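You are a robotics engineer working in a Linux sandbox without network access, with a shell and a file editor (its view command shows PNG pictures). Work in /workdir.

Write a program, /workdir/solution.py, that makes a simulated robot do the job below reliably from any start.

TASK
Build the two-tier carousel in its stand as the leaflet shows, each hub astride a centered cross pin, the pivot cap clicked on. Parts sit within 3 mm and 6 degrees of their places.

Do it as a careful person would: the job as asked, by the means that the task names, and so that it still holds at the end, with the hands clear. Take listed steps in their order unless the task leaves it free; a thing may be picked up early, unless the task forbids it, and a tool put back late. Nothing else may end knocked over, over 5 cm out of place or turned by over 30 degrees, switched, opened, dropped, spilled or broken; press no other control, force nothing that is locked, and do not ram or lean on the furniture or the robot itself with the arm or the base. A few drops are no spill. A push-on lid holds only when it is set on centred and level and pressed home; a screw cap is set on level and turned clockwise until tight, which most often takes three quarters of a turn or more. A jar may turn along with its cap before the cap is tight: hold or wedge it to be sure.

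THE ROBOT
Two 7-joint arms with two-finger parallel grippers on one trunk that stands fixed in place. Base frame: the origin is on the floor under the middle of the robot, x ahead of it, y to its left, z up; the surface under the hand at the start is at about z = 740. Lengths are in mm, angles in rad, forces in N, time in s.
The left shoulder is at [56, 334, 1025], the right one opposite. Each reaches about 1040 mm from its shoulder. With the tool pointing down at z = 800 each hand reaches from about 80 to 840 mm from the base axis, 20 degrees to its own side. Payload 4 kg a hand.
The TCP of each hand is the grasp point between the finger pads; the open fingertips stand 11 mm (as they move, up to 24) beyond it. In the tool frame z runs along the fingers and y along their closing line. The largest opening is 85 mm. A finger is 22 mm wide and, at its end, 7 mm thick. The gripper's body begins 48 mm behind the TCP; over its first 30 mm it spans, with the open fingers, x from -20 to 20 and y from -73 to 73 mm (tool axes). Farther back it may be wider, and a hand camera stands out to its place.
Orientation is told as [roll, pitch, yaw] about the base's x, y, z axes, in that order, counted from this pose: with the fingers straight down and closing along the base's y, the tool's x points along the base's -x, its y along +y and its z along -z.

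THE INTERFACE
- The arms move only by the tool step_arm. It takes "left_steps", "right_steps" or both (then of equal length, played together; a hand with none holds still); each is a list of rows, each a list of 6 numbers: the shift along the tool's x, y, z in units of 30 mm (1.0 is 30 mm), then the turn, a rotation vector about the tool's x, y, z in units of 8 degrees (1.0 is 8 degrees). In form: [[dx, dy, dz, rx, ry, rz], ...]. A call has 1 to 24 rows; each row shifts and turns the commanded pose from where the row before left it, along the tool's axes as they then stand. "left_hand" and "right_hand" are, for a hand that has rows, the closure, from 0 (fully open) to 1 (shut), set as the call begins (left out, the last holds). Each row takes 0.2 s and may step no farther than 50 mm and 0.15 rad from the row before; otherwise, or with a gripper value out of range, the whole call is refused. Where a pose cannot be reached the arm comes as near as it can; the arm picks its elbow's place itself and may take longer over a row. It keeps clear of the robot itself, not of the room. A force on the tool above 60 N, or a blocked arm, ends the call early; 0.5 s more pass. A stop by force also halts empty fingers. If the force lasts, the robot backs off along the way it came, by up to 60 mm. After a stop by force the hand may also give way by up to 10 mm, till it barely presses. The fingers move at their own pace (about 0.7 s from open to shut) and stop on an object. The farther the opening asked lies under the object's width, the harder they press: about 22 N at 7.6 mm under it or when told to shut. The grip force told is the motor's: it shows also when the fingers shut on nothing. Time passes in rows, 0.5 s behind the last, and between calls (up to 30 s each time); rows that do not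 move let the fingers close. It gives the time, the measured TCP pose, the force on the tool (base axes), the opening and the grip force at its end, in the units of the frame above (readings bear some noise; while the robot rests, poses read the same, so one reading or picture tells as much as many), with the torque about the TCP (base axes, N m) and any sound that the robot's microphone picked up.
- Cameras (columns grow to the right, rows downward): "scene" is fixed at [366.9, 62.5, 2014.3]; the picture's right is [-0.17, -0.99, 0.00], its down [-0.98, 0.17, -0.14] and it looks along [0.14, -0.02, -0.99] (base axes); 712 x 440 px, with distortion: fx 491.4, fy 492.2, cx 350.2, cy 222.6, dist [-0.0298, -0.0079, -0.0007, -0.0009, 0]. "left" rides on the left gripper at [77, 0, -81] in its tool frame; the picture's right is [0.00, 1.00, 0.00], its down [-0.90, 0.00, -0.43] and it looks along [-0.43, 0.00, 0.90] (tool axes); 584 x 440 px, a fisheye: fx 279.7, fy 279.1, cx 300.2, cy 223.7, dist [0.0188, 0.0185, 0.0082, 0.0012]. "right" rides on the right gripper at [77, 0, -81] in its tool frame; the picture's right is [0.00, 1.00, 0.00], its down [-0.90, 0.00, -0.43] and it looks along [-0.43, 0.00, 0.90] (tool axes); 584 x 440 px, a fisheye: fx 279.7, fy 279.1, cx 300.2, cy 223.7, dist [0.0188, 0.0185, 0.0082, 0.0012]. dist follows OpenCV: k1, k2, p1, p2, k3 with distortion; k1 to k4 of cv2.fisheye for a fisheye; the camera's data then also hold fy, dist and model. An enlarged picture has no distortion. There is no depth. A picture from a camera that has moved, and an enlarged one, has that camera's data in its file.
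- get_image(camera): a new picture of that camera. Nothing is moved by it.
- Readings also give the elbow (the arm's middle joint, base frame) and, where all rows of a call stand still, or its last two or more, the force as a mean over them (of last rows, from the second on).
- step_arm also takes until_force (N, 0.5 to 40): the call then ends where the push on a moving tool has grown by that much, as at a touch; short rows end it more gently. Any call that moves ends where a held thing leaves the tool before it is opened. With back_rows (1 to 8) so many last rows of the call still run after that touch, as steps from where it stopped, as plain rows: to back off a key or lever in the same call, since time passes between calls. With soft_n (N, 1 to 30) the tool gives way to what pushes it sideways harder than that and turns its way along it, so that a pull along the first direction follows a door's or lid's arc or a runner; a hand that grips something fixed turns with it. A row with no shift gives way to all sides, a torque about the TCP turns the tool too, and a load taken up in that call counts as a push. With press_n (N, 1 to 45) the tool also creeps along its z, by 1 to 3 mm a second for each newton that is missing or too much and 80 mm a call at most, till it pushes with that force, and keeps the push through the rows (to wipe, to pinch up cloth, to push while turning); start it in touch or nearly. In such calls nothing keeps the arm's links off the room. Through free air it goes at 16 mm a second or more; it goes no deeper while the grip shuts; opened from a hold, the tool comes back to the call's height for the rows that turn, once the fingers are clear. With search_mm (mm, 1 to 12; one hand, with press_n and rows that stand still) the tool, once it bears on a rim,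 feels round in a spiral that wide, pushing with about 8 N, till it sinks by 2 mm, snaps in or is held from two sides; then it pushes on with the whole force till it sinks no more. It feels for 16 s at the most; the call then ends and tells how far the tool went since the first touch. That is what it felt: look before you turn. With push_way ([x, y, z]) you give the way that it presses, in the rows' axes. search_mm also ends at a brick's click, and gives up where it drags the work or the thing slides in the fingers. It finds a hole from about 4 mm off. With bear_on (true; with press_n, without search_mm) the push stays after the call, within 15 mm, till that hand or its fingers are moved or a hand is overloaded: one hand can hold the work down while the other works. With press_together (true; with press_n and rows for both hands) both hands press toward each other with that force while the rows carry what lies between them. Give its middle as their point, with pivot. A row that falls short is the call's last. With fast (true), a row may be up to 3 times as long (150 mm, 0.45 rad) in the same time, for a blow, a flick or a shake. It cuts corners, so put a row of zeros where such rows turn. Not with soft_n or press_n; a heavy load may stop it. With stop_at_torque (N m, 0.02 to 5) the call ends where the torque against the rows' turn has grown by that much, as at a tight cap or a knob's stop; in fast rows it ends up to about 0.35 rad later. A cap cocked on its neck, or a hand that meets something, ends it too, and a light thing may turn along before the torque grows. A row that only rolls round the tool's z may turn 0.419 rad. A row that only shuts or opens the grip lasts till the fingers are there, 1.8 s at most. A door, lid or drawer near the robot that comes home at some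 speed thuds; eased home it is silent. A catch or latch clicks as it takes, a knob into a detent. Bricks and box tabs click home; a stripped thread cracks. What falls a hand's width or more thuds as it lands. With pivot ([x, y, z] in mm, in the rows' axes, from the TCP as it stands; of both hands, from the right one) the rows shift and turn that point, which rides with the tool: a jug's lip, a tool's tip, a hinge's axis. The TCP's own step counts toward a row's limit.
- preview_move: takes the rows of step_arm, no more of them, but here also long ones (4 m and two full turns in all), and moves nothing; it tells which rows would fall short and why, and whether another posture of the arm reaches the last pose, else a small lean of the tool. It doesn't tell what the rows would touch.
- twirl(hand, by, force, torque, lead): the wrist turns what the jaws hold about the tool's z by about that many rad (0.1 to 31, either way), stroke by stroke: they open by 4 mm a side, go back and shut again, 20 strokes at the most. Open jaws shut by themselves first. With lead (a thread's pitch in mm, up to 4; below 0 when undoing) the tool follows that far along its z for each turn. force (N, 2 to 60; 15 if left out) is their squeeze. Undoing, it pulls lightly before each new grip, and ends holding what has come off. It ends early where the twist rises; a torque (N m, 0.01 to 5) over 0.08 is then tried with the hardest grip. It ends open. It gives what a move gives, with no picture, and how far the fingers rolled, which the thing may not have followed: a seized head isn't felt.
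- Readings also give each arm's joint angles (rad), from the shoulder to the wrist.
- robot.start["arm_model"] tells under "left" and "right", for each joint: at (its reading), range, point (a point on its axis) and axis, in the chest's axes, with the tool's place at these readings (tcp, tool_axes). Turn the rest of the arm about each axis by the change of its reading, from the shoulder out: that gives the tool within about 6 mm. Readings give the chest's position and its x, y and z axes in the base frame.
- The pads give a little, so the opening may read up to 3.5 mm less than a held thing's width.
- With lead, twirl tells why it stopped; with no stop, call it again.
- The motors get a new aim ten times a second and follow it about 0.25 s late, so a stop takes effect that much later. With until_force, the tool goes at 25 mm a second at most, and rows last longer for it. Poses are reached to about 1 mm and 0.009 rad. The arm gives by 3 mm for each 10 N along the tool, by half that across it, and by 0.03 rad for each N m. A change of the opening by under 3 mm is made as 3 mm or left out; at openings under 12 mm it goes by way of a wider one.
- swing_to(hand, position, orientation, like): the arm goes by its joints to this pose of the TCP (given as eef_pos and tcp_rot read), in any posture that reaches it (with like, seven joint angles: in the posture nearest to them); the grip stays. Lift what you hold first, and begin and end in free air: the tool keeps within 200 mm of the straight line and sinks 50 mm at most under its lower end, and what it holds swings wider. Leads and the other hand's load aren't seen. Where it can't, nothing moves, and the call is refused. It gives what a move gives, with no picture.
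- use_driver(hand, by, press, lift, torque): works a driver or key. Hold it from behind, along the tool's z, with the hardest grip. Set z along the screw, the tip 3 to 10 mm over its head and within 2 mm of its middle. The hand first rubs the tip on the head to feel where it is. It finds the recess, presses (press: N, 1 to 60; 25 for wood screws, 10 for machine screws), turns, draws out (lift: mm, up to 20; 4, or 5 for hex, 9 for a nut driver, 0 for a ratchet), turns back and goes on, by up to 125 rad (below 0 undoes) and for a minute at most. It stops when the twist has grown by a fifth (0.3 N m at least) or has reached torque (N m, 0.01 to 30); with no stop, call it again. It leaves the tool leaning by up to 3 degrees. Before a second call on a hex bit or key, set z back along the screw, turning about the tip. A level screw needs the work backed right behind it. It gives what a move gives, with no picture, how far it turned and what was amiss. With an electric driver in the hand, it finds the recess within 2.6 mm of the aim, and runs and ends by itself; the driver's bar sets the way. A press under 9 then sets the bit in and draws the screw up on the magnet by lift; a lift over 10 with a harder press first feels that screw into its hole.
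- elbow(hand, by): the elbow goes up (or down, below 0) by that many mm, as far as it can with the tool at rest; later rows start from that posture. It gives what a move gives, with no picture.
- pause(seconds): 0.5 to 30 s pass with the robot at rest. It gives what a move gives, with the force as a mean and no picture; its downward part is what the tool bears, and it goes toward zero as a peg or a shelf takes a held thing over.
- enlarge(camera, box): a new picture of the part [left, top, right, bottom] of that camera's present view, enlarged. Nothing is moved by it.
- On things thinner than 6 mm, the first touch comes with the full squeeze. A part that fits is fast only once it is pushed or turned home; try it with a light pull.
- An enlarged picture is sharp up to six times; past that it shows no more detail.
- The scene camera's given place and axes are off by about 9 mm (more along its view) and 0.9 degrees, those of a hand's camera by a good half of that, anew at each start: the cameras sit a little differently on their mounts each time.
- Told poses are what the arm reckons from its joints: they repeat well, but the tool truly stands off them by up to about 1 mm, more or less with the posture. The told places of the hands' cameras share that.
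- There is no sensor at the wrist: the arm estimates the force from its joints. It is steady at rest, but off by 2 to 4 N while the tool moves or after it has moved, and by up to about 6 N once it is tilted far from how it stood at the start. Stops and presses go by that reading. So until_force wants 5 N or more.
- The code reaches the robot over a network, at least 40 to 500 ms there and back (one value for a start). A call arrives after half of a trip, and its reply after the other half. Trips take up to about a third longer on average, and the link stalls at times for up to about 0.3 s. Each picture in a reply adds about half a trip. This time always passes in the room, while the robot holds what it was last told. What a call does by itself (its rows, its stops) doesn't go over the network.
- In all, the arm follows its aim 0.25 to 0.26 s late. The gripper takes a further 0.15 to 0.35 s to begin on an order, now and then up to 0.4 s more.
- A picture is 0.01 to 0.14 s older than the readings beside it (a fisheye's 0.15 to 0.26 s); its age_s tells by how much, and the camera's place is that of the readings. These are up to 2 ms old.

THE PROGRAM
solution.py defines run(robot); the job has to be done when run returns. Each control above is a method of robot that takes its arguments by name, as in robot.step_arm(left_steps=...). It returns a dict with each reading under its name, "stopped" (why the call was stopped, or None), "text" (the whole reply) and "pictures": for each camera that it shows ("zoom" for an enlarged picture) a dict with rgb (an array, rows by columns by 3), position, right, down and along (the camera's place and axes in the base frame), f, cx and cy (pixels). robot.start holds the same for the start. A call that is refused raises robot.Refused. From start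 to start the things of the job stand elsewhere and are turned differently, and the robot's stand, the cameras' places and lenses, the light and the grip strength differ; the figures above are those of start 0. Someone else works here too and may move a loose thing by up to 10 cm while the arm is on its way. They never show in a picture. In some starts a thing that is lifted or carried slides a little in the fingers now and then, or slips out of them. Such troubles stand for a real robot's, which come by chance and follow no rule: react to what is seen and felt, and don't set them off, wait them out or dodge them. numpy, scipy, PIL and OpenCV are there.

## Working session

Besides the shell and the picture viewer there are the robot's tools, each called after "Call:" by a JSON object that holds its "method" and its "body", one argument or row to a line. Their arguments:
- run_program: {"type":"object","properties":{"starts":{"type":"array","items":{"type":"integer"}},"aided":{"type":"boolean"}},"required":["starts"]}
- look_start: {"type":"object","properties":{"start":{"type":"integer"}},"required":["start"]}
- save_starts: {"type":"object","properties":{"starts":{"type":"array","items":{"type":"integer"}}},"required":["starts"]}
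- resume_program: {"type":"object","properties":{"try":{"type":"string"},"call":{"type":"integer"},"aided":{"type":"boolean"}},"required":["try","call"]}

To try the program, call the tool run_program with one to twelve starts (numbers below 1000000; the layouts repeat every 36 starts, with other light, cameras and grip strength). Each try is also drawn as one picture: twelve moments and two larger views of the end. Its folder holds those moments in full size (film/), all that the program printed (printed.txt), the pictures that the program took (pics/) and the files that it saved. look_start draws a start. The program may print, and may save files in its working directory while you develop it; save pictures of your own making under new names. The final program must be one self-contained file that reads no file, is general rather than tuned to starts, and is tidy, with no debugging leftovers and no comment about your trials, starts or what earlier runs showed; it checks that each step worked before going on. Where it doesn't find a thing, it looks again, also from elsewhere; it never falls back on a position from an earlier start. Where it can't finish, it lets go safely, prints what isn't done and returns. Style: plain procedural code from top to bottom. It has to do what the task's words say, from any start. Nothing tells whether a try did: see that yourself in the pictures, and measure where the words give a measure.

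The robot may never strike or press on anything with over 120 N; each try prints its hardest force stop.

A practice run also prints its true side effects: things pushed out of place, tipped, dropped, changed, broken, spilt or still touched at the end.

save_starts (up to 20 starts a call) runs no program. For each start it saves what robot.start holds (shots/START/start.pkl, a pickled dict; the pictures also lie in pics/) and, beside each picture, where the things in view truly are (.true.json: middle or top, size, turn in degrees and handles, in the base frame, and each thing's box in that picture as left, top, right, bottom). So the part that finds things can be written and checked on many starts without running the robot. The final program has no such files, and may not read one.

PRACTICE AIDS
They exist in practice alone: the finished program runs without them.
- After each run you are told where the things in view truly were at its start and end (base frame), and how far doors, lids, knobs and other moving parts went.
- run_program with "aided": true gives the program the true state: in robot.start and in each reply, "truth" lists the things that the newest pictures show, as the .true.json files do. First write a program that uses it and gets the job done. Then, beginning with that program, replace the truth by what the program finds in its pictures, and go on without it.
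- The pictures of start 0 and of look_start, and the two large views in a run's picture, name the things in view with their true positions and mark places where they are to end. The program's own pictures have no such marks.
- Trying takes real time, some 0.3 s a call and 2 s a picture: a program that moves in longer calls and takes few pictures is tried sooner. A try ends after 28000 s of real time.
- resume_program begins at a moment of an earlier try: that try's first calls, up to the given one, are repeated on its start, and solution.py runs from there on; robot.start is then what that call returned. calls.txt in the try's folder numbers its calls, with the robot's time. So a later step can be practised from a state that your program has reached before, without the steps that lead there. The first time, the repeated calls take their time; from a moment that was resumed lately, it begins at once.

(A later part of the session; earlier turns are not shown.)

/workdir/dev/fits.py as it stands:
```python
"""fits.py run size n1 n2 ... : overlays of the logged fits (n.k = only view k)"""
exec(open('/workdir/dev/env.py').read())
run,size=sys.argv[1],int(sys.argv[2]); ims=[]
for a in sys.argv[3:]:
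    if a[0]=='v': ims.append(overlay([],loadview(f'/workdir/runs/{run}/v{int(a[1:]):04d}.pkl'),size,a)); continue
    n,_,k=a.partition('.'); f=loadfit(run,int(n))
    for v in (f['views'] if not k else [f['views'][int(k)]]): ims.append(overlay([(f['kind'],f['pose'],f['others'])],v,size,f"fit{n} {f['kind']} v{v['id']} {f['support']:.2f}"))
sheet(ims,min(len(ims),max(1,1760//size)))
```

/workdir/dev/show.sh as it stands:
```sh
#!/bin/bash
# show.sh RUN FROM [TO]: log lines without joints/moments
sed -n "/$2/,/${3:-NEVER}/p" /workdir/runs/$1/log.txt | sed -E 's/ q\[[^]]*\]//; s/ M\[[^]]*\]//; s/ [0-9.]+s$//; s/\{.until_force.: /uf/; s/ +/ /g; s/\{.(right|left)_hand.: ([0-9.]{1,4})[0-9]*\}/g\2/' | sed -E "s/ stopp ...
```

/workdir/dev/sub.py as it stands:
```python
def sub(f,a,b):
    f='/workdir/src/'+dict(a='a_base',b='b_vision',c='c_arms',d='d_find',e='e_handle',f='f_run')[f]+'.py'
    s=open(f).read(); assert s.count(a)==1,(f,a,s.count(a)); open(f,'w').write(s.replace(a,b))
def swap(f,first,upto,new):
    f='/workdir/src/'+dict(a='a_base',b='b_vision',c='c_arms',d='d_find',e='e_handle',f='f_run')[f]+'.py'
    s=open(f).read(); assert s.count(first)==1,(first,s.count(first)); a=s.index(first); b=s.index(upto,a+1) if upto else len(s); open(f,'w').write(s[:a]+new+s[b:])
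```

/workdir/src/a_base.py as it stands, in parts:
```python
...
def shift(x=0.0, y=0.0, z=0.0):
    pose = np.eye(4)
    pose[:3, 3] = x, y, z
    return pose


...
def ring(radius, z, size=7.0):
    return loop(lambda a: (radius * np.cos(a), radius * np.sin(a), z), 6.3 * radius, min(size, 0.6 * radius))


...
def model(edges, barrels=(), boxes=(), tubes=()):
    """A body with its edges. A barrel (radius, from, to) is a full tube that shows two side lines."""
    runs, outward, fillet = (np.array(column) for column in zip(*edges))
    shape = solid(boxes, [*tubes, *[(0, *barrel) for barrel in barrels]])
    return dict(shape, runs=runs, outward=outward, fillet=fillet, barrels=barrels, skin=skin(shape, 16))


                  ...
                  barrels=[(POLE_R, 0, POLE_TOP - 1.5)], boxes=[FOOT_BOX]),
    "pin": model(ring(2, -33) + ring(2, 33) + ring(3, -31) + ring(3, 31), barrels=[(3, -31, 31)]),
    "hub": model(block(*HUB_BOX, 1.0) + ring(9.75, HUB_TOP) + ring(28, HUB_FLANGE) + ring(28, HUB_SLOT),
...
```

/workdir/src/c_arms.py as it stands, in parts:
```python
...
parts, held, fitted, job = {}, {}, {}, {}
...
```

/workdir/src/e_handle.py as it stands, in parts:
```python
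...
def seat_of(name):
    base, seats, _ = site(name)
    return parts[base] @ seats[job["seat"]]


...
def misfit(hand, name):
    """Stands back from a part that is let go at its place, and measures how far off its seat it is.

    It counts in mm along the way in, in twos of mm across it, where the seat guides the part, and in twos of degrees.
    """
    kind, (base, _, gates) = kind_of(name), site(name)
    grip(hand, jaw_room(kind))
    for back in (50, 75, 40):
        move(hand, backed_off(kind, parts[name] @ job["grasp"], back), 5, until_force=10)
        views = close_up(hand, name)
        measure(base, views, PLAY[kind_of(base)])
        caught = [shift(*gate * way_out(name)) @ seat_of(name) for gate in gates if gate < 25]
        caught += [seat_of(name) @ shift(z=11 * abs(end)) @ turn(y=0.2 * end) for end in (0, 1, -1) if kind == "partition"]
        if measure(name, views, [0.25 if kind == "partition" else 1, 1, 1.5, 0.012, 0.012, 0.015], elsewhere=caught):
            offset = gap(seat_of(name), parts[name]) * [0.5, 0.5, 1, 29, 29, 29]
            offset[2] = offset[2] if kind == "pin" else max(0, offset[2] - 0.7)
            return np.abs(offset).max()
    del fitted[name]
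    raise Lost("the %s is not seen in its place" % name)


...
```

```bash
cd /workdir; python3 - <<'E'
exec(open('dev/sub.py').read())
sub('a','model(ring(2, -33) + ring(2, 33) + ring(3, -31)','model(2 * (ring(2, -33) + ring(2, 33)) + ring(3, -31)')
sub('e','''        caught += [seat_of(name) @ shift(z=11''','''        caught += [parts[name] @ shift(z=slid) for slid in (-8, -4, 4, 8) if kind == "pin"]
        caught += [seat_of(name) @ shift(z=11''')
E
dev/show.sh 026_start40 "===== tray 2" "TROUBLE in enter" | grep -v "swing " | head -150
```

```text
===== tray 2
>> recover
>> fetch tray 2
>> hover tray 2
 #726 t977 step_ r n1 g0.03 p[466.0, -94.1, 1049.8] F[-1.1, 0.8, 1.8] w82.4 
 #730 t988 step_ r n2 p[462.5, -412.9, 820.6] F[-0.6, 2.0, 1.5] w82.4 
 #733 t991 step_ r n3 p[519.6, -433.7, 820.5] F[-0.7, 0.0, 2.7] w82.4 
 #736 t993 step_ r n2 p[491.4, -423.5, 820.4] F[-0.4, -0.6, 1.8] w82.4 
 fit162 tray v[732, 735] s=0.55 d=[ 0.43 0.22 1.31 -0.06 0.13 0.01] [ 493.28 -418.88 739.81] rpy [-0.01 0.03 69.81]
 #737 t995 step_ r n5 uf7} p[491.5, -423.3, 796.5] F[0.1, 0.5, 2.1] w82.4 
 fit163 tray v[739] s=0.64 d=[ 0.12 -0.02 0.15 -0.04 -0.02 -0.03] [ 493.4 -418.9 739.96] rpy [-0.04 0.06 69.79]
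 #740 t998 step_ r n8 uf8} p[491.6, -423.2, 766.3] F[0.4, 1.3, 2.4] w82.4 
 fit164 tray v[742] s=0.69 d=[-0.4 -0.07 0.14 0.08 -0.02 -0.03] [ 493.01 -418.96 740.1 ] rpy [-0.03 -0.02 69.76]
 #743 t1001 step_ r n1 g0.38 p[491.5, -423.2, 766.7] F[0.4, 1.2, 2.4] w61.9 
 #744 t1003 step_ r n7 uf15} p[491.6, -424.0, 792.3] F[-0.1, 0.7, -0.8] w61.9 
 #745 t1004 step_ r n4 p[491.9, -422.9, 847.1] F[-0.8, 1.2, -2.5] w61.9 
SNAPSHOT tray2_held call 745
>> present right
>> feed right
 #748 t1010 step_ r n1 uf10} p[506.1, -90.3, 1121.8] F[-0.4, 1.7, -1.2] w61.9 
 fit165 tray INHAND v[750] s=0.69 d=[-0.03 0.01 0.05 -0.02 -0.18 -0.04] [14.41 0.01 22.77] rpy [ 179.95 -41.82 -179.95]
 #751 t1012 step_ r n1 p[506.4, -90.2, 1113.7] F[0.0, -0.3, -0.9] w61.9 
>> enter right 87.51314867981608
 #752 t1013 step_ r n3 uf8} p[505.7, -89.8, 1103.9] F[-0.3, 0.4, -0.3] w61.9 
 #754 t1016 step_ r n7 uf7} p[506.1, -89.8, 1095.4] F[1.5, 0.6, -0.4] w61.9 
 fit166 tray INHAND v[756] s=0.69 d=[ 0. -0.01 0.03 -0.02 0.01 0.01] [14.39 -0.01 22.74] rpy [ 179.94 -41.83 -179.96]
 #757 t1020 step_ r n9 uf10} p[506.0, -90.5, 1052.5] F[0.4, -0.4, -0.4] w61.9 
 #758 t1021 step_ r n2 p[506.8, -90.6, 1052.9] F[0.8, 1.4, -1.6] w61.9 
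 #761 t1024 step_ r n4 p[505.5, -90.7, 1052.4] F[0.6, 0.8, -1.2] w61.9 
 fit167 tray INHAND v[763] s=0.71 d=[-0.13 0.02 -0.05 -0. -0.01 -0.01] [14.51 0.01 22.69] rpy [ 179.93 -41.82 -179.95]
 fit168 pole v[760, 763] s=0.46 d=[ 0.28 -0.24 -0.44 -1.43 -0.23 0. ] [505.05 -86.22 795.55] rpy [-1.49 -0.2 11.56]
 #764 t1026 step_ r n2 p[504.0, -84.7, 1044.3] F[-0.7, -0.4, -1.4] w61.9 
>> enter right 19.5
 #765 t1027 step_ r n3 uf8} p[503.7, -85.5, 1034.7] F[-0.3, -0.4, -2.2] w61.9 
 #767 t1030 step_ r n7 uf7} p[504.3, -85.1, 1032.9] F[0.4, 0.1, -1.3] w61.9 TOUCH6
 fit169 tray INHAND v[769] s=0.45 d=[ 0.19 -0.04 0.27 0. 1.47 -0.01] [14.57 -0.03 22.24] rpy [ 179.92 -43.29 -179.94]
 fit170 pole v[769] s=0.69 d=[-0.2 0.54 -0. -0.14 -0.03 -0. ] [504.74 -85.73 795.54] rpy [-1.63 -0.23 11.56]
 #770 t1033 step_ r n3 p[504.5, -84.7, 1041.7] F[1.3, 0.6, -1.5] w61.9 
 #771 t1034 step_ r n3 uf10} p[504.1, -83.7, 1052.8] F[-0.1, 1.3, -1.5] w61.9 
 #772 t1035 step_ r n2 p[504.5, -83.9, 1053.3] F[-0.5, 1.7, -1.0] w61.9 
 #775 t1038 step_ r n4 p[502.2, -84.4, 1052.7] F[1.5, 1.9, -2.0] w61.9 
 fit171 tray INHAND v[777] s=0.61 d=[ 0.23 0. 0.1 -0.01 0.67 -0.02] [14.51 -0.03 22.15] rpy [ 179.89 -43.96 -179.91]
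 fit172 pole v[774, 777] s=0.46 d=[ 0.06 0.13 0.2 -0.12 0. 0. ] [504.77 -85.58 795.74] rpy [-1.75 -0.23 11.56]
 #778 t1040 step_ r n2 p[503.8, -83.8, 1044.6] F[0.6, 1.4, -0.4] w61.9 
 #779 t1041 step_ r n3 uf8} p[503.5, -83.6, 1035.0] F[0.3, 0.6, 0.2] w61.9 
 #781 t1044 step_ r n7 uf7} p[503.8, -84.3, 1032.8] F[1.8, 0.3, 0.7] w61.9 TOUCH7
 fit173 tray INHAND v[783] s=0.59 d=[ 0.05 0.02 -0.14 -0.06 0.8 0. ] [14.77 -0.03 22.08] rpy [ 179.84 -44.76 -179.91]
 fit174 pole v[783] s=0.70 d=[ 0.5 0.05 -0. -0.01 0.12 0. ] [505.24 -85.43 795.74] rpy [-1.76 -0.1 11.56]
 #784 t1047 step_ r n3 p[504.0, -83.9, 1040.1] F[0.1, 0.5, -1.7] w61.9 
 #785 t1048 step_ r n3 uf10} p[504.8, -82.6, 1053.0] F[0.1, 1.0, -0.9] w61.9 
 #786 t1049 step_ r n2 p[505.6, -82.8, 1052.5] F[0.5, 1.2, -1.5] w61.9 
 #789 t1052 step_ r n4 p[503.8, -83.4, 1052.7] F[-1.0, 0.6, -2.0] w61.9 
 fit175 tray INHAND v[791] s=0.60 d=[ 0.01 0.02 -0.02 -0.02 -0.23 0.01] [14.72 -0.02 22.16] rpy [ 179.83 -44.53 -179.92]
 fit176 pole v[788, 791] s=0.47 d=[-0.3 -0.79 0.26 0.22 -0.07 0. ] [505.11 -86.26 796.02] rpy [-1.54 -0.18 11.56]
 #792 t1054 step_ r n2 p[504.1, -85.3, 1044.9] F[0.7, 0.2, -1.5] w61.9 
 #793 t1055 step_ r n3 uf8} p[503.8, -84.5, 1035.8] F[0.2, 1.0, -0.8] w61.9 
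 #795 t1058 step_ r n7 uf7} p[504.3, -84.4, 1033.1] F[0.2, -0.2, 1.5] w61.9 TOUCH6
 fit177 tray INHAND v[797] s=0.60 d=[ 0.08 -0.03 0.02 0.01 -0.06 0.01] [14.63 -0.04 22.21] rpy [ 179.84 -44.47 -179.93]
 fit178 pole v[797] s=0.68 d=[ 0.57 0.34 -0. -0.09 0.13 0. ] [505.6 -85.81 796.01] rpy [-1.63 -0.05 11.56]
 #798 t1061 step_ r n2 p[504.1, -84.0, 1040.9] F[-0.1, 1.6, -1.8] w61.9 
 #799 t1062 step_ r n3 uf10} p[505.2, -84.2, 1053.1] F[-0.1, 2.1, -1.2] w61.9 
 #800 t1063 step_ r n2 p[505.4, -83.7, 1052.4] F[-0.4, 0.9, -0.7] w61.9 
 #803 t1066 step_ r n4 p[504.5, -84.3, 1052.5] F[3.1, 1.6, -0.8] w61.9 
 fit179 tray INHAND v[805] s=0.59 d=[ 0.01 -0. -0.1 0.05 0.45 0.01] [14.81 -0.03 22.18] rpy [ 179.9 -44.92 -179.95]
 fit180 pole v[802, 805] s=0.47 d=[-0.83 -0.11 0.11 0.04 -0.22 -0. ] [504.8 -86.08 796.12] rpy [-1.59 -0.27 11.57]
 #806 t1068 step_ r n2 p[503.5, -85.4, 1045.4] F[0.3, 0.3, 0.3] w61.9 
 #807 t1069 step_ r n3 uf8} p[504.2, -86.4, 1035.1] F[-0.4, 2.2, -1.2] w61.9 
 #809 t1072 step_ r n7 uf7} p[504.2, -86.4, 1033.0] F[-0.6, 1.7, 0.1] w61.9 TOUCH7
 fit181 tray INHAND v[811] s=0.61 d=[-0.01 0. 0.01 0.03 0.05 0.01] [14.82 -0.01 22.15] rpy [ 179.95 -44.97 -179.97]
 fit182 pole v[811] s=0.68 d=[ 0.05 0.66 -0. -0.17 0.03 0. ] [504.72 -85.42 796.1 ] rpy [-1.76 -0.24 11.56]
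 #812 t1075 step_ r n3 p[504.1, -85.8, 1041.3] F[0.7, 1.0, -1.5] w61.9 
 #813 t1076 step_ r n3 uf10} p[503.6, -83.5, 1053.6] F[0.4, 0.2, -0.6] w61.9 
 #814 t1077 step_ r n2 p[504.9, -83.4, 1053.0] F[1.7, 2.2, -0.6] w61.9 
 #817 t1080 step_ r n4 p[502.7, -83.7, 1053.8] F[0.5, 0.9, -0.6] w61.9 
 fit183 tray INHAND v[819] s=0.62 d=[-0.03 0.03 0.05 0.05 -0.32 0. ] [14.73 0.04 22.18] rpy [-179.99 -44.65 -179.98]
 fit184 pole v[816, 819] s=0.52 d=[ 0.27 -0.55 -0.05 0.16 0.07 -0. ] [505.1 -85.91 796.07] rpy [-1.6 -0.17 11.56]
 #820 t1082 step_ r n2 p[504.4, -85.3, 1044.6] F[-1.4, 0.7, -1.1] w61.9 
 #821 t1084 step_ r n3 uf8} p[504.4, -84.8, 1035.7] F[0.8, 1.5, -1.3] w61.9 
 #823 t1086 step_ r n7 uf7} p[504.3, -85.0, 1033.0] F[0.3, 1.7, 0.9] w61.9 TOUCH7
 fit185 tray INHAND v[825] s=0.60 d=[ 0.06 -0.04 -0.04 0.09 0.19 0.01] [14.76 0.03 22.2 ] rpy [-179.89 -44.84 -180. ]
 fit186 pole v[825] s=0.66 d=[ 0.29 0.02 -0. -0.01 0.07 0. ] [505.38 -85.83 796.07] rpy [-1.61 -0.1 11.56]
 #826 t1089 step_ r n2 p[504.4, -84.4, 1040.5] F[-0.6, 0.5, -1.5] w61.9 
 #827 t1090 step_ r n3 uf10} p[505.1, -84.7, 1053.5] F[-1.2, 1.1, -1.2] w61.9 
 #828 t1091 step_ r n2 p[505.8, -84.0, 1053.0] F[0.4, -0.3, -2.3] w61.9 
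 #831 t1094 step_ r n4 p[503.5, -84.3, 1052.8] F[0.7, 1.4, -1.5] w61.9 
 fit187 tray INHAND v[833] s=0.61 d=[-0.04 0.03 -0. 0. -0.09 0.01] [14.77 0.06 22.21] rpy [-179.88 -44.75 179.99]
 fit188 pole v[830, 833] s=0.52 d=[-0.41 -0.41 -0.01 0.13 -0.11 0. ] [505.06 -86.31 796.07] rpy [-1.48 -0.21 11.56]
 #834 t1096 step_ r n2 p[504.5, -85.3, 1044.8] F[0.6, 1.8, -0.1] w61.9 
 #835 t1098 step_ r n3 uf8} p[505.1, -85.8, 1035.6] F[0.8, -0.3, -1.3] w61.9 
 #837 t1101 step_ r n7 uf7} p[504.6, -85.9, 1033.1] F[0.0, 1.1, 1.2] w61.9 TOUCH7
 fit189 tray INHAND v[839] s=0.63 d=[ 0.07 -0.03 0.09 -0.02 -0.44 0. ] [14.54 0.02 22.3 ] rpy [-179.9 -44.31 179.99]
 fit190 pole v[839] s=0.69 d=[ 0.69 0.42 -0. -0.11 0.16 0. ] [505.65 -85.76 796.06] rpy [-1.58 -0.05 11.56]
 #840 t1103 step_ r n2 p[504.3, -85.4, 1041.0] F[0.1, 1.3, -0.2] w61.9 
 #841 t1104 step_ r n3 uf10} p[505.0, -83.8, 1052.6] F[0.1, 0.6, -1.4] w61.9 
 #842 t1105 step_ r n2 p[506.6, -84.0, 1053.1] F[0.4, 1.2, -0.7] w61.9 
 #845 t1108 step_ r n4 p[504.5, -84.7, 1053.0] F[-0.8, 0.5, -1.0] w61.9 
 fit191 tray INHAND v[847] s=0.61 d=[ 0.05 0.01 -0.05 -0.03 0.11 -0. ] [14.58 0.02 22.34] rpy [-179.93 -44.43 179.99]
 fit192 pole v[844, 847] s=0.46 d=[-0.52 -0.52 -0.19 0.11 -0.14 0. ] [505.25 -86.39 795.89] rpy [-1.47 -0.19 11.56]
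 #848 t1110 step_ r n2 p[505.6, -86.3, 1044.9] F[-1.4, 1.5, -0.7] w61.9 
 #849 t1111 step_ r n3 uf8} p[504.5, -86.0, 1034.8] F[-1.6, 1.7, -2.4] w61.9 
 #851 t1114 step_ r n7 uf7} p[504.5, -86.2, 1032.9] F[0.0, 0.4, 0.7] w61.9 TOUCH6
 fit193 tray INHAND v[853] s=0.62 d=[ 0.05 0. 0.01 -0.01 0.09 -0.01] [14.56 0.02 22.34] rpy [-179.94 -44.52 -180. ]
 fit194 pole v[853] s=0.59 d=[-0.34 0.75 -0. -0.19 -0.07 -0. ] [504.77 -85.72 795.87] rpy [-1.66 -0.26 11.57]
 #854 t1117 step_ r n3 p[503.8, -85.9, 1040.9] F[-0.3, 1.3, -1.3] w61.9 
 #855 t1118 step_ r n3 uf10} p[503.9, -84.5, 1053.4] F[0.9, 0.6, -2.4] w61.9 
 #856 t1119 step_ r n2 p[504.7, -83.9, 1053.1] F[0.9, 0.9, -1.7] w61.9 
 #859 t1122 step_ r n4 p[503.1, -84.4, 1052.9] F[-0.4, 1.4, 0.1] w61.9 
 fit195 tray INHAND v[861] s=0.58 d=[-0.07 0.04 -0.02 -0.03 0.13 0.01] [14.65 0.04 22.27] rpy [-179.96 -44.64 179.99]
 fit196 pole v[858, 861] s=0.54 d=[ 0.33 -0.51 0.21 0.14 0.08 -0. ] [505.19 -86.15 796.09] rpy [-1.52 -0.18 11.56]
 #862 t1124 step_ r n2 p[505.0, -85.5, 1045.2] F[0.3, 0.7, -0.7] w61.9 
 #863 t1126 step_ r n3 uf8} p[505.8, -85.4, 1035.7] F[-0.1, -0.6, -0.7] w61.9 
 #865 t1128 step_ r n7 uf7} p[505.7, -85.1, 1033.8] F[-0.8, 0.5, 0.2] w61.9 TOUCH7
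 fit197 tray INHAND v[867] s=0.61 d=[ 0.02 -0.03 -0.09 0.01 0.27 0.01] [14.76 0.02 22.28] rpy [-179.93 -44.91 179.97]
 fit198 pole v[867] s=0.62 d=[ 0.26 0.03 -0. -0.01 0.07 0. ] [505.44 -86.07 796.09] rpy [-1.53 -0.11 11.56]
 #868 t1131 step_ r n3 p[505.2, -84.9, 1041.4] F[0.7, 0.2, -1.9] w61.9 
 #869 t1132 step_ r n3 uf10} p[505.4, -84.4, 1052.7] F[0.2, 0.6, -2.8] w61.9 
 #870 t1133 step_ r n2 p[506.0, -85.0, 1052.4] F[-0.3, -0.1, -0.3] w61.9 
 #873 t1136 step_ r n4 p[504.1, -85.0, 1052.8] F[-0.3, 0.7, -1.6] w61.9 
 fit199 tray INHAND v[875] s=0.63 d=[-0.05 0.05 0.04 0.02 -0.15 0. ] [14.73 0.08 22.26] rpy [-179.91 -44.76 179.96]
 fit200 pole v[872, 875] s=0.49 d=[-0.37 -0.41 0.23 0.13 -0.09 -0. ] [505.16 -86.54 796.33] rpy [-1.4 -0.21 11.56]
 #876 t1138 step_ r n2 p[505.1, -85.6, 1045.2] F[1.4, 1.1, 0.2] w61.9 
 #877 t1140 step_ r n3 uf8} p[504.8, -84.7, 1035.2] F[0.7, 1.9, -2.1] w61.9 
 #879 t1142 step_ r n7 uf7} p[504.6, -84.2, 1033.3] F[0.5, 0.7, 0.2] w61.9 TOUCH6
 fit201 tray INHAND v[881] s=0.63 d=[ 0.05 -0.04 0.06 -0.03 -0.43 -0. ] [14.55 0.03 22.36] rpy [-179.94 -44.33 179.97]
 fit202 pole v[881] s=0.64 d=[ 0.61 0.51 -0. -0.13 0.13 0. ] [505.65 -85.92 796.32] rpy [-1.53 -0.07 11.56]
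 #882 t1145 step_ r n2 p[504.6, -83.8, 1041.4] F[1.6, 1.6, -1.3] w61.9 
 #883 t1146 step_ r n3 uf10} p[505.6, -84.2, 1053.9] F[-0.4, 0.1, -1.4] w61.9 
 #884 t1147 step_ r n2 p[506.7, -84.9, 1053.5] F[-0.3, 0.2, -1.1] w61.9 
 #887 t1150 step_ r n4 p[504.7, -84.4, 1053.9] F[-0.7, 1.1, -1.1] w61.9 
 fit203 tray INHAND v[889] s=0.61 d=[-0.04 0.04 -0.04 -0.02 0.2 0. ] [14.65 0.05 22.32] rpy [-179.96 -44.53 179.96]
 fit204 pole v[886, 889] s=0.51 d=[-0.09 0.32 -0.26 -0.11 -0.02 -0. ] [505.5 -85.63 796.05] rpy [-1.64 -0.1 11.56]
 #890 t1152 step_ r n2 p[505.6, -84.8, 1044.9] F[-0.6, 0.2, -1.0] w61.9 
 #891 t1153 step_ r n3 uf8} p[505.8, -86.1, 1035.6] F[0.9, 0.0, 0.1] w61.9 
 #893 t1156 step_ r n7 uf7} p[506.1, -86.5, 1033.1] F[-0.5, -0.8, -1.9] w61.9 TOUCH7
 fit205 tray INHAND v[895] s=0.61 d=[ 0.02 -0.02 -0.01 0.05 0.3 0.01] [14.72 0.05 22.26] rpy [-179.89 -44.83 179.95]
 fit206 pole v[895] s=0.67 d=[ 0.59 0.14 -0. -0.03 0.13 0. ] [506.04 -85.38 796.05] rpy [-1.67 0.03 11.56]
 #896 t1159 step_ r n2 p[506.2, -85.8, 1041.0] F[1.7, 0.9, -1.6] w61.9 
 #897 t1160 step_ r n3 uf10} p[506.4, -83.5, 1053.2] F[-0.4, -0.3, -2.0] w61.9 
 #898 t1161 step_ r n2 p[507.0, -83.2, 1052.9] F[-0.6, -0.4, -0.5] w61.9 
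 #901 t1164 step_ r n4 p[505.5, -83.4, 1052.4] F[-1.0, 0.3, -1.2] w61.9 
 fit207 tray INHAND v[903] s=0.60 d=[ 0.01 0. 0.01 -0.07 -0.24 0. ] [14.64 0.03 22.32] rpy [-179.96 -44.59 179.94]
 fit208 pole v[900, 903] s=0.49 d=[-0.21 -0.19 -0. 0.09 -0.06 0. ] [505.87 -85.61 796.05] rpy [-1.58 -0.02 11.56]
 #904 t1166 step_ r n2 p[506.5, -84.6, 1044.4] F[0.8, 0.8, -0.7] w61.9 
 #905 t1167 step_ r n3 uf8} p[506.7, -84.1, 1035.5] F[-0.3, -0.3, 0.5] w61.9 
 #907 t1170 step_ r n7 uf7} p[506.2, -84.3, 1033.7] F[-0.5, 0.1, -0.2] w61.9 TOUCH7
 fit209 tray INHAND v[909] s=0.62 d=[ 0.07 -0.02 0.18 0.01 -0.66 -0.01] [14.29 0.01 22.41] rpy [-179.96 -43.93 179.97]
 fit210 pole v[909] s=0.66 d=[-0.44 0. -0. 0. -0.12 -0. ] [505.44 -85.69 796.05] rpy [-1.58 -0.14 11.56]
 #910 t1173 step_ r n3 p[506.3, -84.0, 1041.5] F[0.1, 1.3, -2.6] w61.9 
 #911 t1174 step_ r n3 uf10} p[505.2, -83.9, 1052.3] F[-0.7, -1.7, -0.9] w61.9 
 #912 t1175 step_ r n2 p[506.1, -83.8, 1052.7] F[0.2, -1.4, -1.3] w61.9 
```

```bash
cd /workdir; dev/show.sh 026_start40 "===== hub 2" "===== tray 2" | grep "fit\|RESULT\|TOUCH"; dev/show.sh 026_start40 "TROUBLE in enter" "SNAPSHOT tray2 " | grep "fit\|RESULT\|TOUCH\|>>\|REF"; python3 dev/fits.py 026_start40 584 168 170 169 166 v756
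```

```text
 fit146 hub v[674, 677] s=0.60 d=[ 0.78 0.33 -0.34 0.02 -0.03 -0.04] [ 740.59 -299.79 759.4 ] rpy [-0.01 -0.05 2.92]
 fit147 hub v[681] s=0.66 d=[ 0.11 -0.03 -0. -0. -0. 0.01] [ 740.7 -299.83 759.4 ] rpy [-0.01 -0.05 2.92]
 fit148 hub v[684] s=0.64 d=[-0.09 0.17 0.22 0.01 -0. -0.01] [ 740.62 -299.65 759.62] rpy [-0.01 -0.05 2.91]
 fit149 hub INHAND v[696] s=0.67 d=[-0.26 0.1 0.09 -0.02 -0.28 -0. ] [22.94 0.09 36.27] rpy [ 179.98 -41.72 -179.99]
 fit150 pole v[693, 696] s=0.51 d=[ 0.12 -0.01 0.19 0.03 0.01 0. ] [504.72 -86.04 795.98] rpy [-0.07 0.03 11.56]
 fit151 hub INHAND v[702] s=0.68 d=[ 0.12 0.04 -0.09 0.02 -0.18 -0.01] [22.84 0.14 36.49] rpy [ 179.99 -41.54 -179.99]
 fit152 pole v[702] s=0.63 d=[ 0.01 0.05 -0. -0.02 0. 0. ] [504.71 -85.99 795.98] rpy [-0.09 0.03 11.56]
 fit153 hub INHAND v[705] s=0.76 d=[ 0.16 0.01 -0.12 0.01 0.15 -0. ] [22.86 0.16 36.63] rpy [-180. -41.69 -179.98]
 fit154 pole v[705] s=0.47 d=[ 0.1 -0.11 0.01 0.02 0.02 -0. ] [504.83 -86.08 796. ] rpy [-0.06 0.05 11.56]
 fit155 hub INHAND v[713] s=0.72 d=[ 0.03 0.01 -0.02 0.01 0.11 -0. ] [22.9 0.18 36.62] rpy [-179.99 -41.8 -179.98]
 fit156 pole v[713] s=0.59 d=[ 0.01 0.2 -0. -0.03 0. 0. ] [504.8 -85.88 796. ] rpy [-0.09 0.06 11.56]
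 fit157 hub INHAND v[716] s=0.72 d=[-0. 0.01 -0.01 0.01 0.05 -0. ] [22.93 0.19 36.6 ] rpy [-179.98 -41.85 -179.98]
 fit158 pole v[716] s=0.57 d=[ 0.02 -0.13 -0. 0.02 0. 0. ] [504.85 -86.01 796. ] rpy [-0.08 0.06 11.56]
>> misfit right hub 2
 fit159 pole v[721, 724] s=0.53 d=[-0.13 -0. -0. 0.01 -0.02 0. ] [504.72 -86.04 796. ] rpy [-0.07 0.04 11.56]
 fit160 hub v[721, 724] s=0.65 d=[ 0.08 -0. -0.14 0.16 -0.05 -0.21] [505.15 -86.07 970.98] rpy [ 0.1 0.07 11.33]
 fit161 hub v[721, 724] s=0.65 d=[ 0.31 -0.32 -7.01 0.2 0. -0.32] [505.16 -86.06 970.99] rpy [ 0.13 0.04 11.23]
RESULT hub 2 0.17 [ 0.3 -0.33 -0.61 0.17 0.03 -0.22]
>> recover
>> withdraw right
>> put_back right
 fit217 tray INHAND v[939] s=0.70 d=[-0.28 -0.01 -5.88 -0.01 -2.62 -0. ] [18.37 0.06 26.9 ] rpy [-179.93 -42.09 179.94]
>> refind_stand
>> fetch tray 2
>> hover tray 2
 fit218 tray v[951, 954] s=0.59 d=[ 0.41 0.3 -0.8 -0.02 0.05 -0.03] [ 492.91 -418.79 739.92] rpy [-0.02 0.08 69.66]
 fit219 tray v[958] s=0.63 d=[ 0.16 -0.05 0.1 -0.02 -0.01 -0.02] [ 493.07 -418.84 740.03] rpy [-0.03 0.09 69.64]
 fit220 tray v[961] s=0.67 d=[ 0.03 -0.14 0.25 0.12 -0.02 -0. ] [ 493.11 -418.96 740.28] rpy [-0.01 -0.02 69.63]
>> present right
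>> feed right
 fit221 tray INHAND v[970] s=0.66 d=[ 0.04 -0.01 -0.02 -0.03 -0.24 -0.03] [14.67 -0.02 23.32] rpy [ 179.94 -41.76 -179.97]
>> enter right 87.51314867981597
 fit222 tray INHAND v[976] s=0.59 d=[ 0.02 0.01 -0.02 0. 0.36 0.01] [14.76 -0.01 23.26] rpy [ 179.96 -42.12 -179.98]
 fit223 tray INHAND v[983] s=0.69 d=[-0.04 0.03 0.01 -0.01 -0.13 -0.01] [14.75 0.02 23.26] rpy [ 179.94 -41.99 -179.97]
 fit224 pole v[980, 983] s=0.44 d=[-0.51 1.19 -1.76 1.27 0.08 0. ] [505.52 -83.85 794.24] rpy [-0.18 -0.17 11.39]
>> enter right 19.5
 #987 t1269 step_ r n7 uf7} p[505.5, -88.1, 1033.1] F[-0.9, 0.7, 1.4] w61.9 TOUCH6
 fit225 tray INHAND v[989] s=0.68 d=[ 0.6 -0.01 0.18 0.14 2.98 0.05] [14.97 0.06 22.74] rpy [-179.86 -44.97 179.95]
 fit226 pole v[989] s=0.44 d=[-0.02 -0.03 -0. 0.01 -0. -0. ] [505.51 -83.88 794.24] rpy [-0.17 -0.18 11.39]
 fit227 tray INHAND v[997] s=0.62 d=[-0.15 0.04 -0.06 -0.09 -0.1 0.01] [15.09 0.07 22.71] rpy [-179.94 -44.87 179.94]
 fit228 pole v[994, 997] s=0.55 d=[-0.17 0.61 1.6 0.64 -0.01 -0. ] [505.23 -83.31 795.83] rpy [ 0.47 -0.19 11.39]
 fit229 tray INHAND v[1003] s=0.63 d=[-0.01 0.01 0.03 -0. 0.05 0.01] [15.09 0.08 22.67] rpy [-179.93 -44.92 179.93]
 fit230 pole v[1003] s=0.67 d=[ 0.17 0.01 -0. -0. 0.04 0. ] [505.39 -83.27 795.83] rpy [ 0.46 -0.14 11.39]
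 fit231 tray INHAND v[1007] s=0.66 d=[-0.01 0.01 0. -0.04 0.02 0.01] [15.1 0.08 22.65] rpy [-179.96 -44.94 179.92]
 fit232 pole v[1007] s=0.71 d=[-0. -0. -0. 0. 0. -0.] [505.39 -83.27 795.83] rpy [ 0.46 -0.14 11.39]
>> misfit right tray 2
 fit233 pole v[1012, 1015] s=0.43 d=[-0.33 0.25 0. -0.06 -0.07 0. ] [505.02 -83.09 795.84] rpy [ 0.4 -0.21 11.39]
 fit234 tray v[1012, 1015] s=0.57 d=[-0.02 -0.08 -0.36 0.14 0.05 -0.01] [505.17 -84.59 987.27] rpy [ -0.03 -0.26 100.86]
 fit235 tray v[1012, 1015] s=0.22 d=[ 0.45 -0.38 2.22 0.06 -0.66 -0.3 ] [ 505.19 -84.52 1009.04] rpy [ -0.15 -1.06 100.87]
RESULT tray 2 0.15 [ 0.23 -0.27 -0.04 0.18 0.14 -0.3 ]
```

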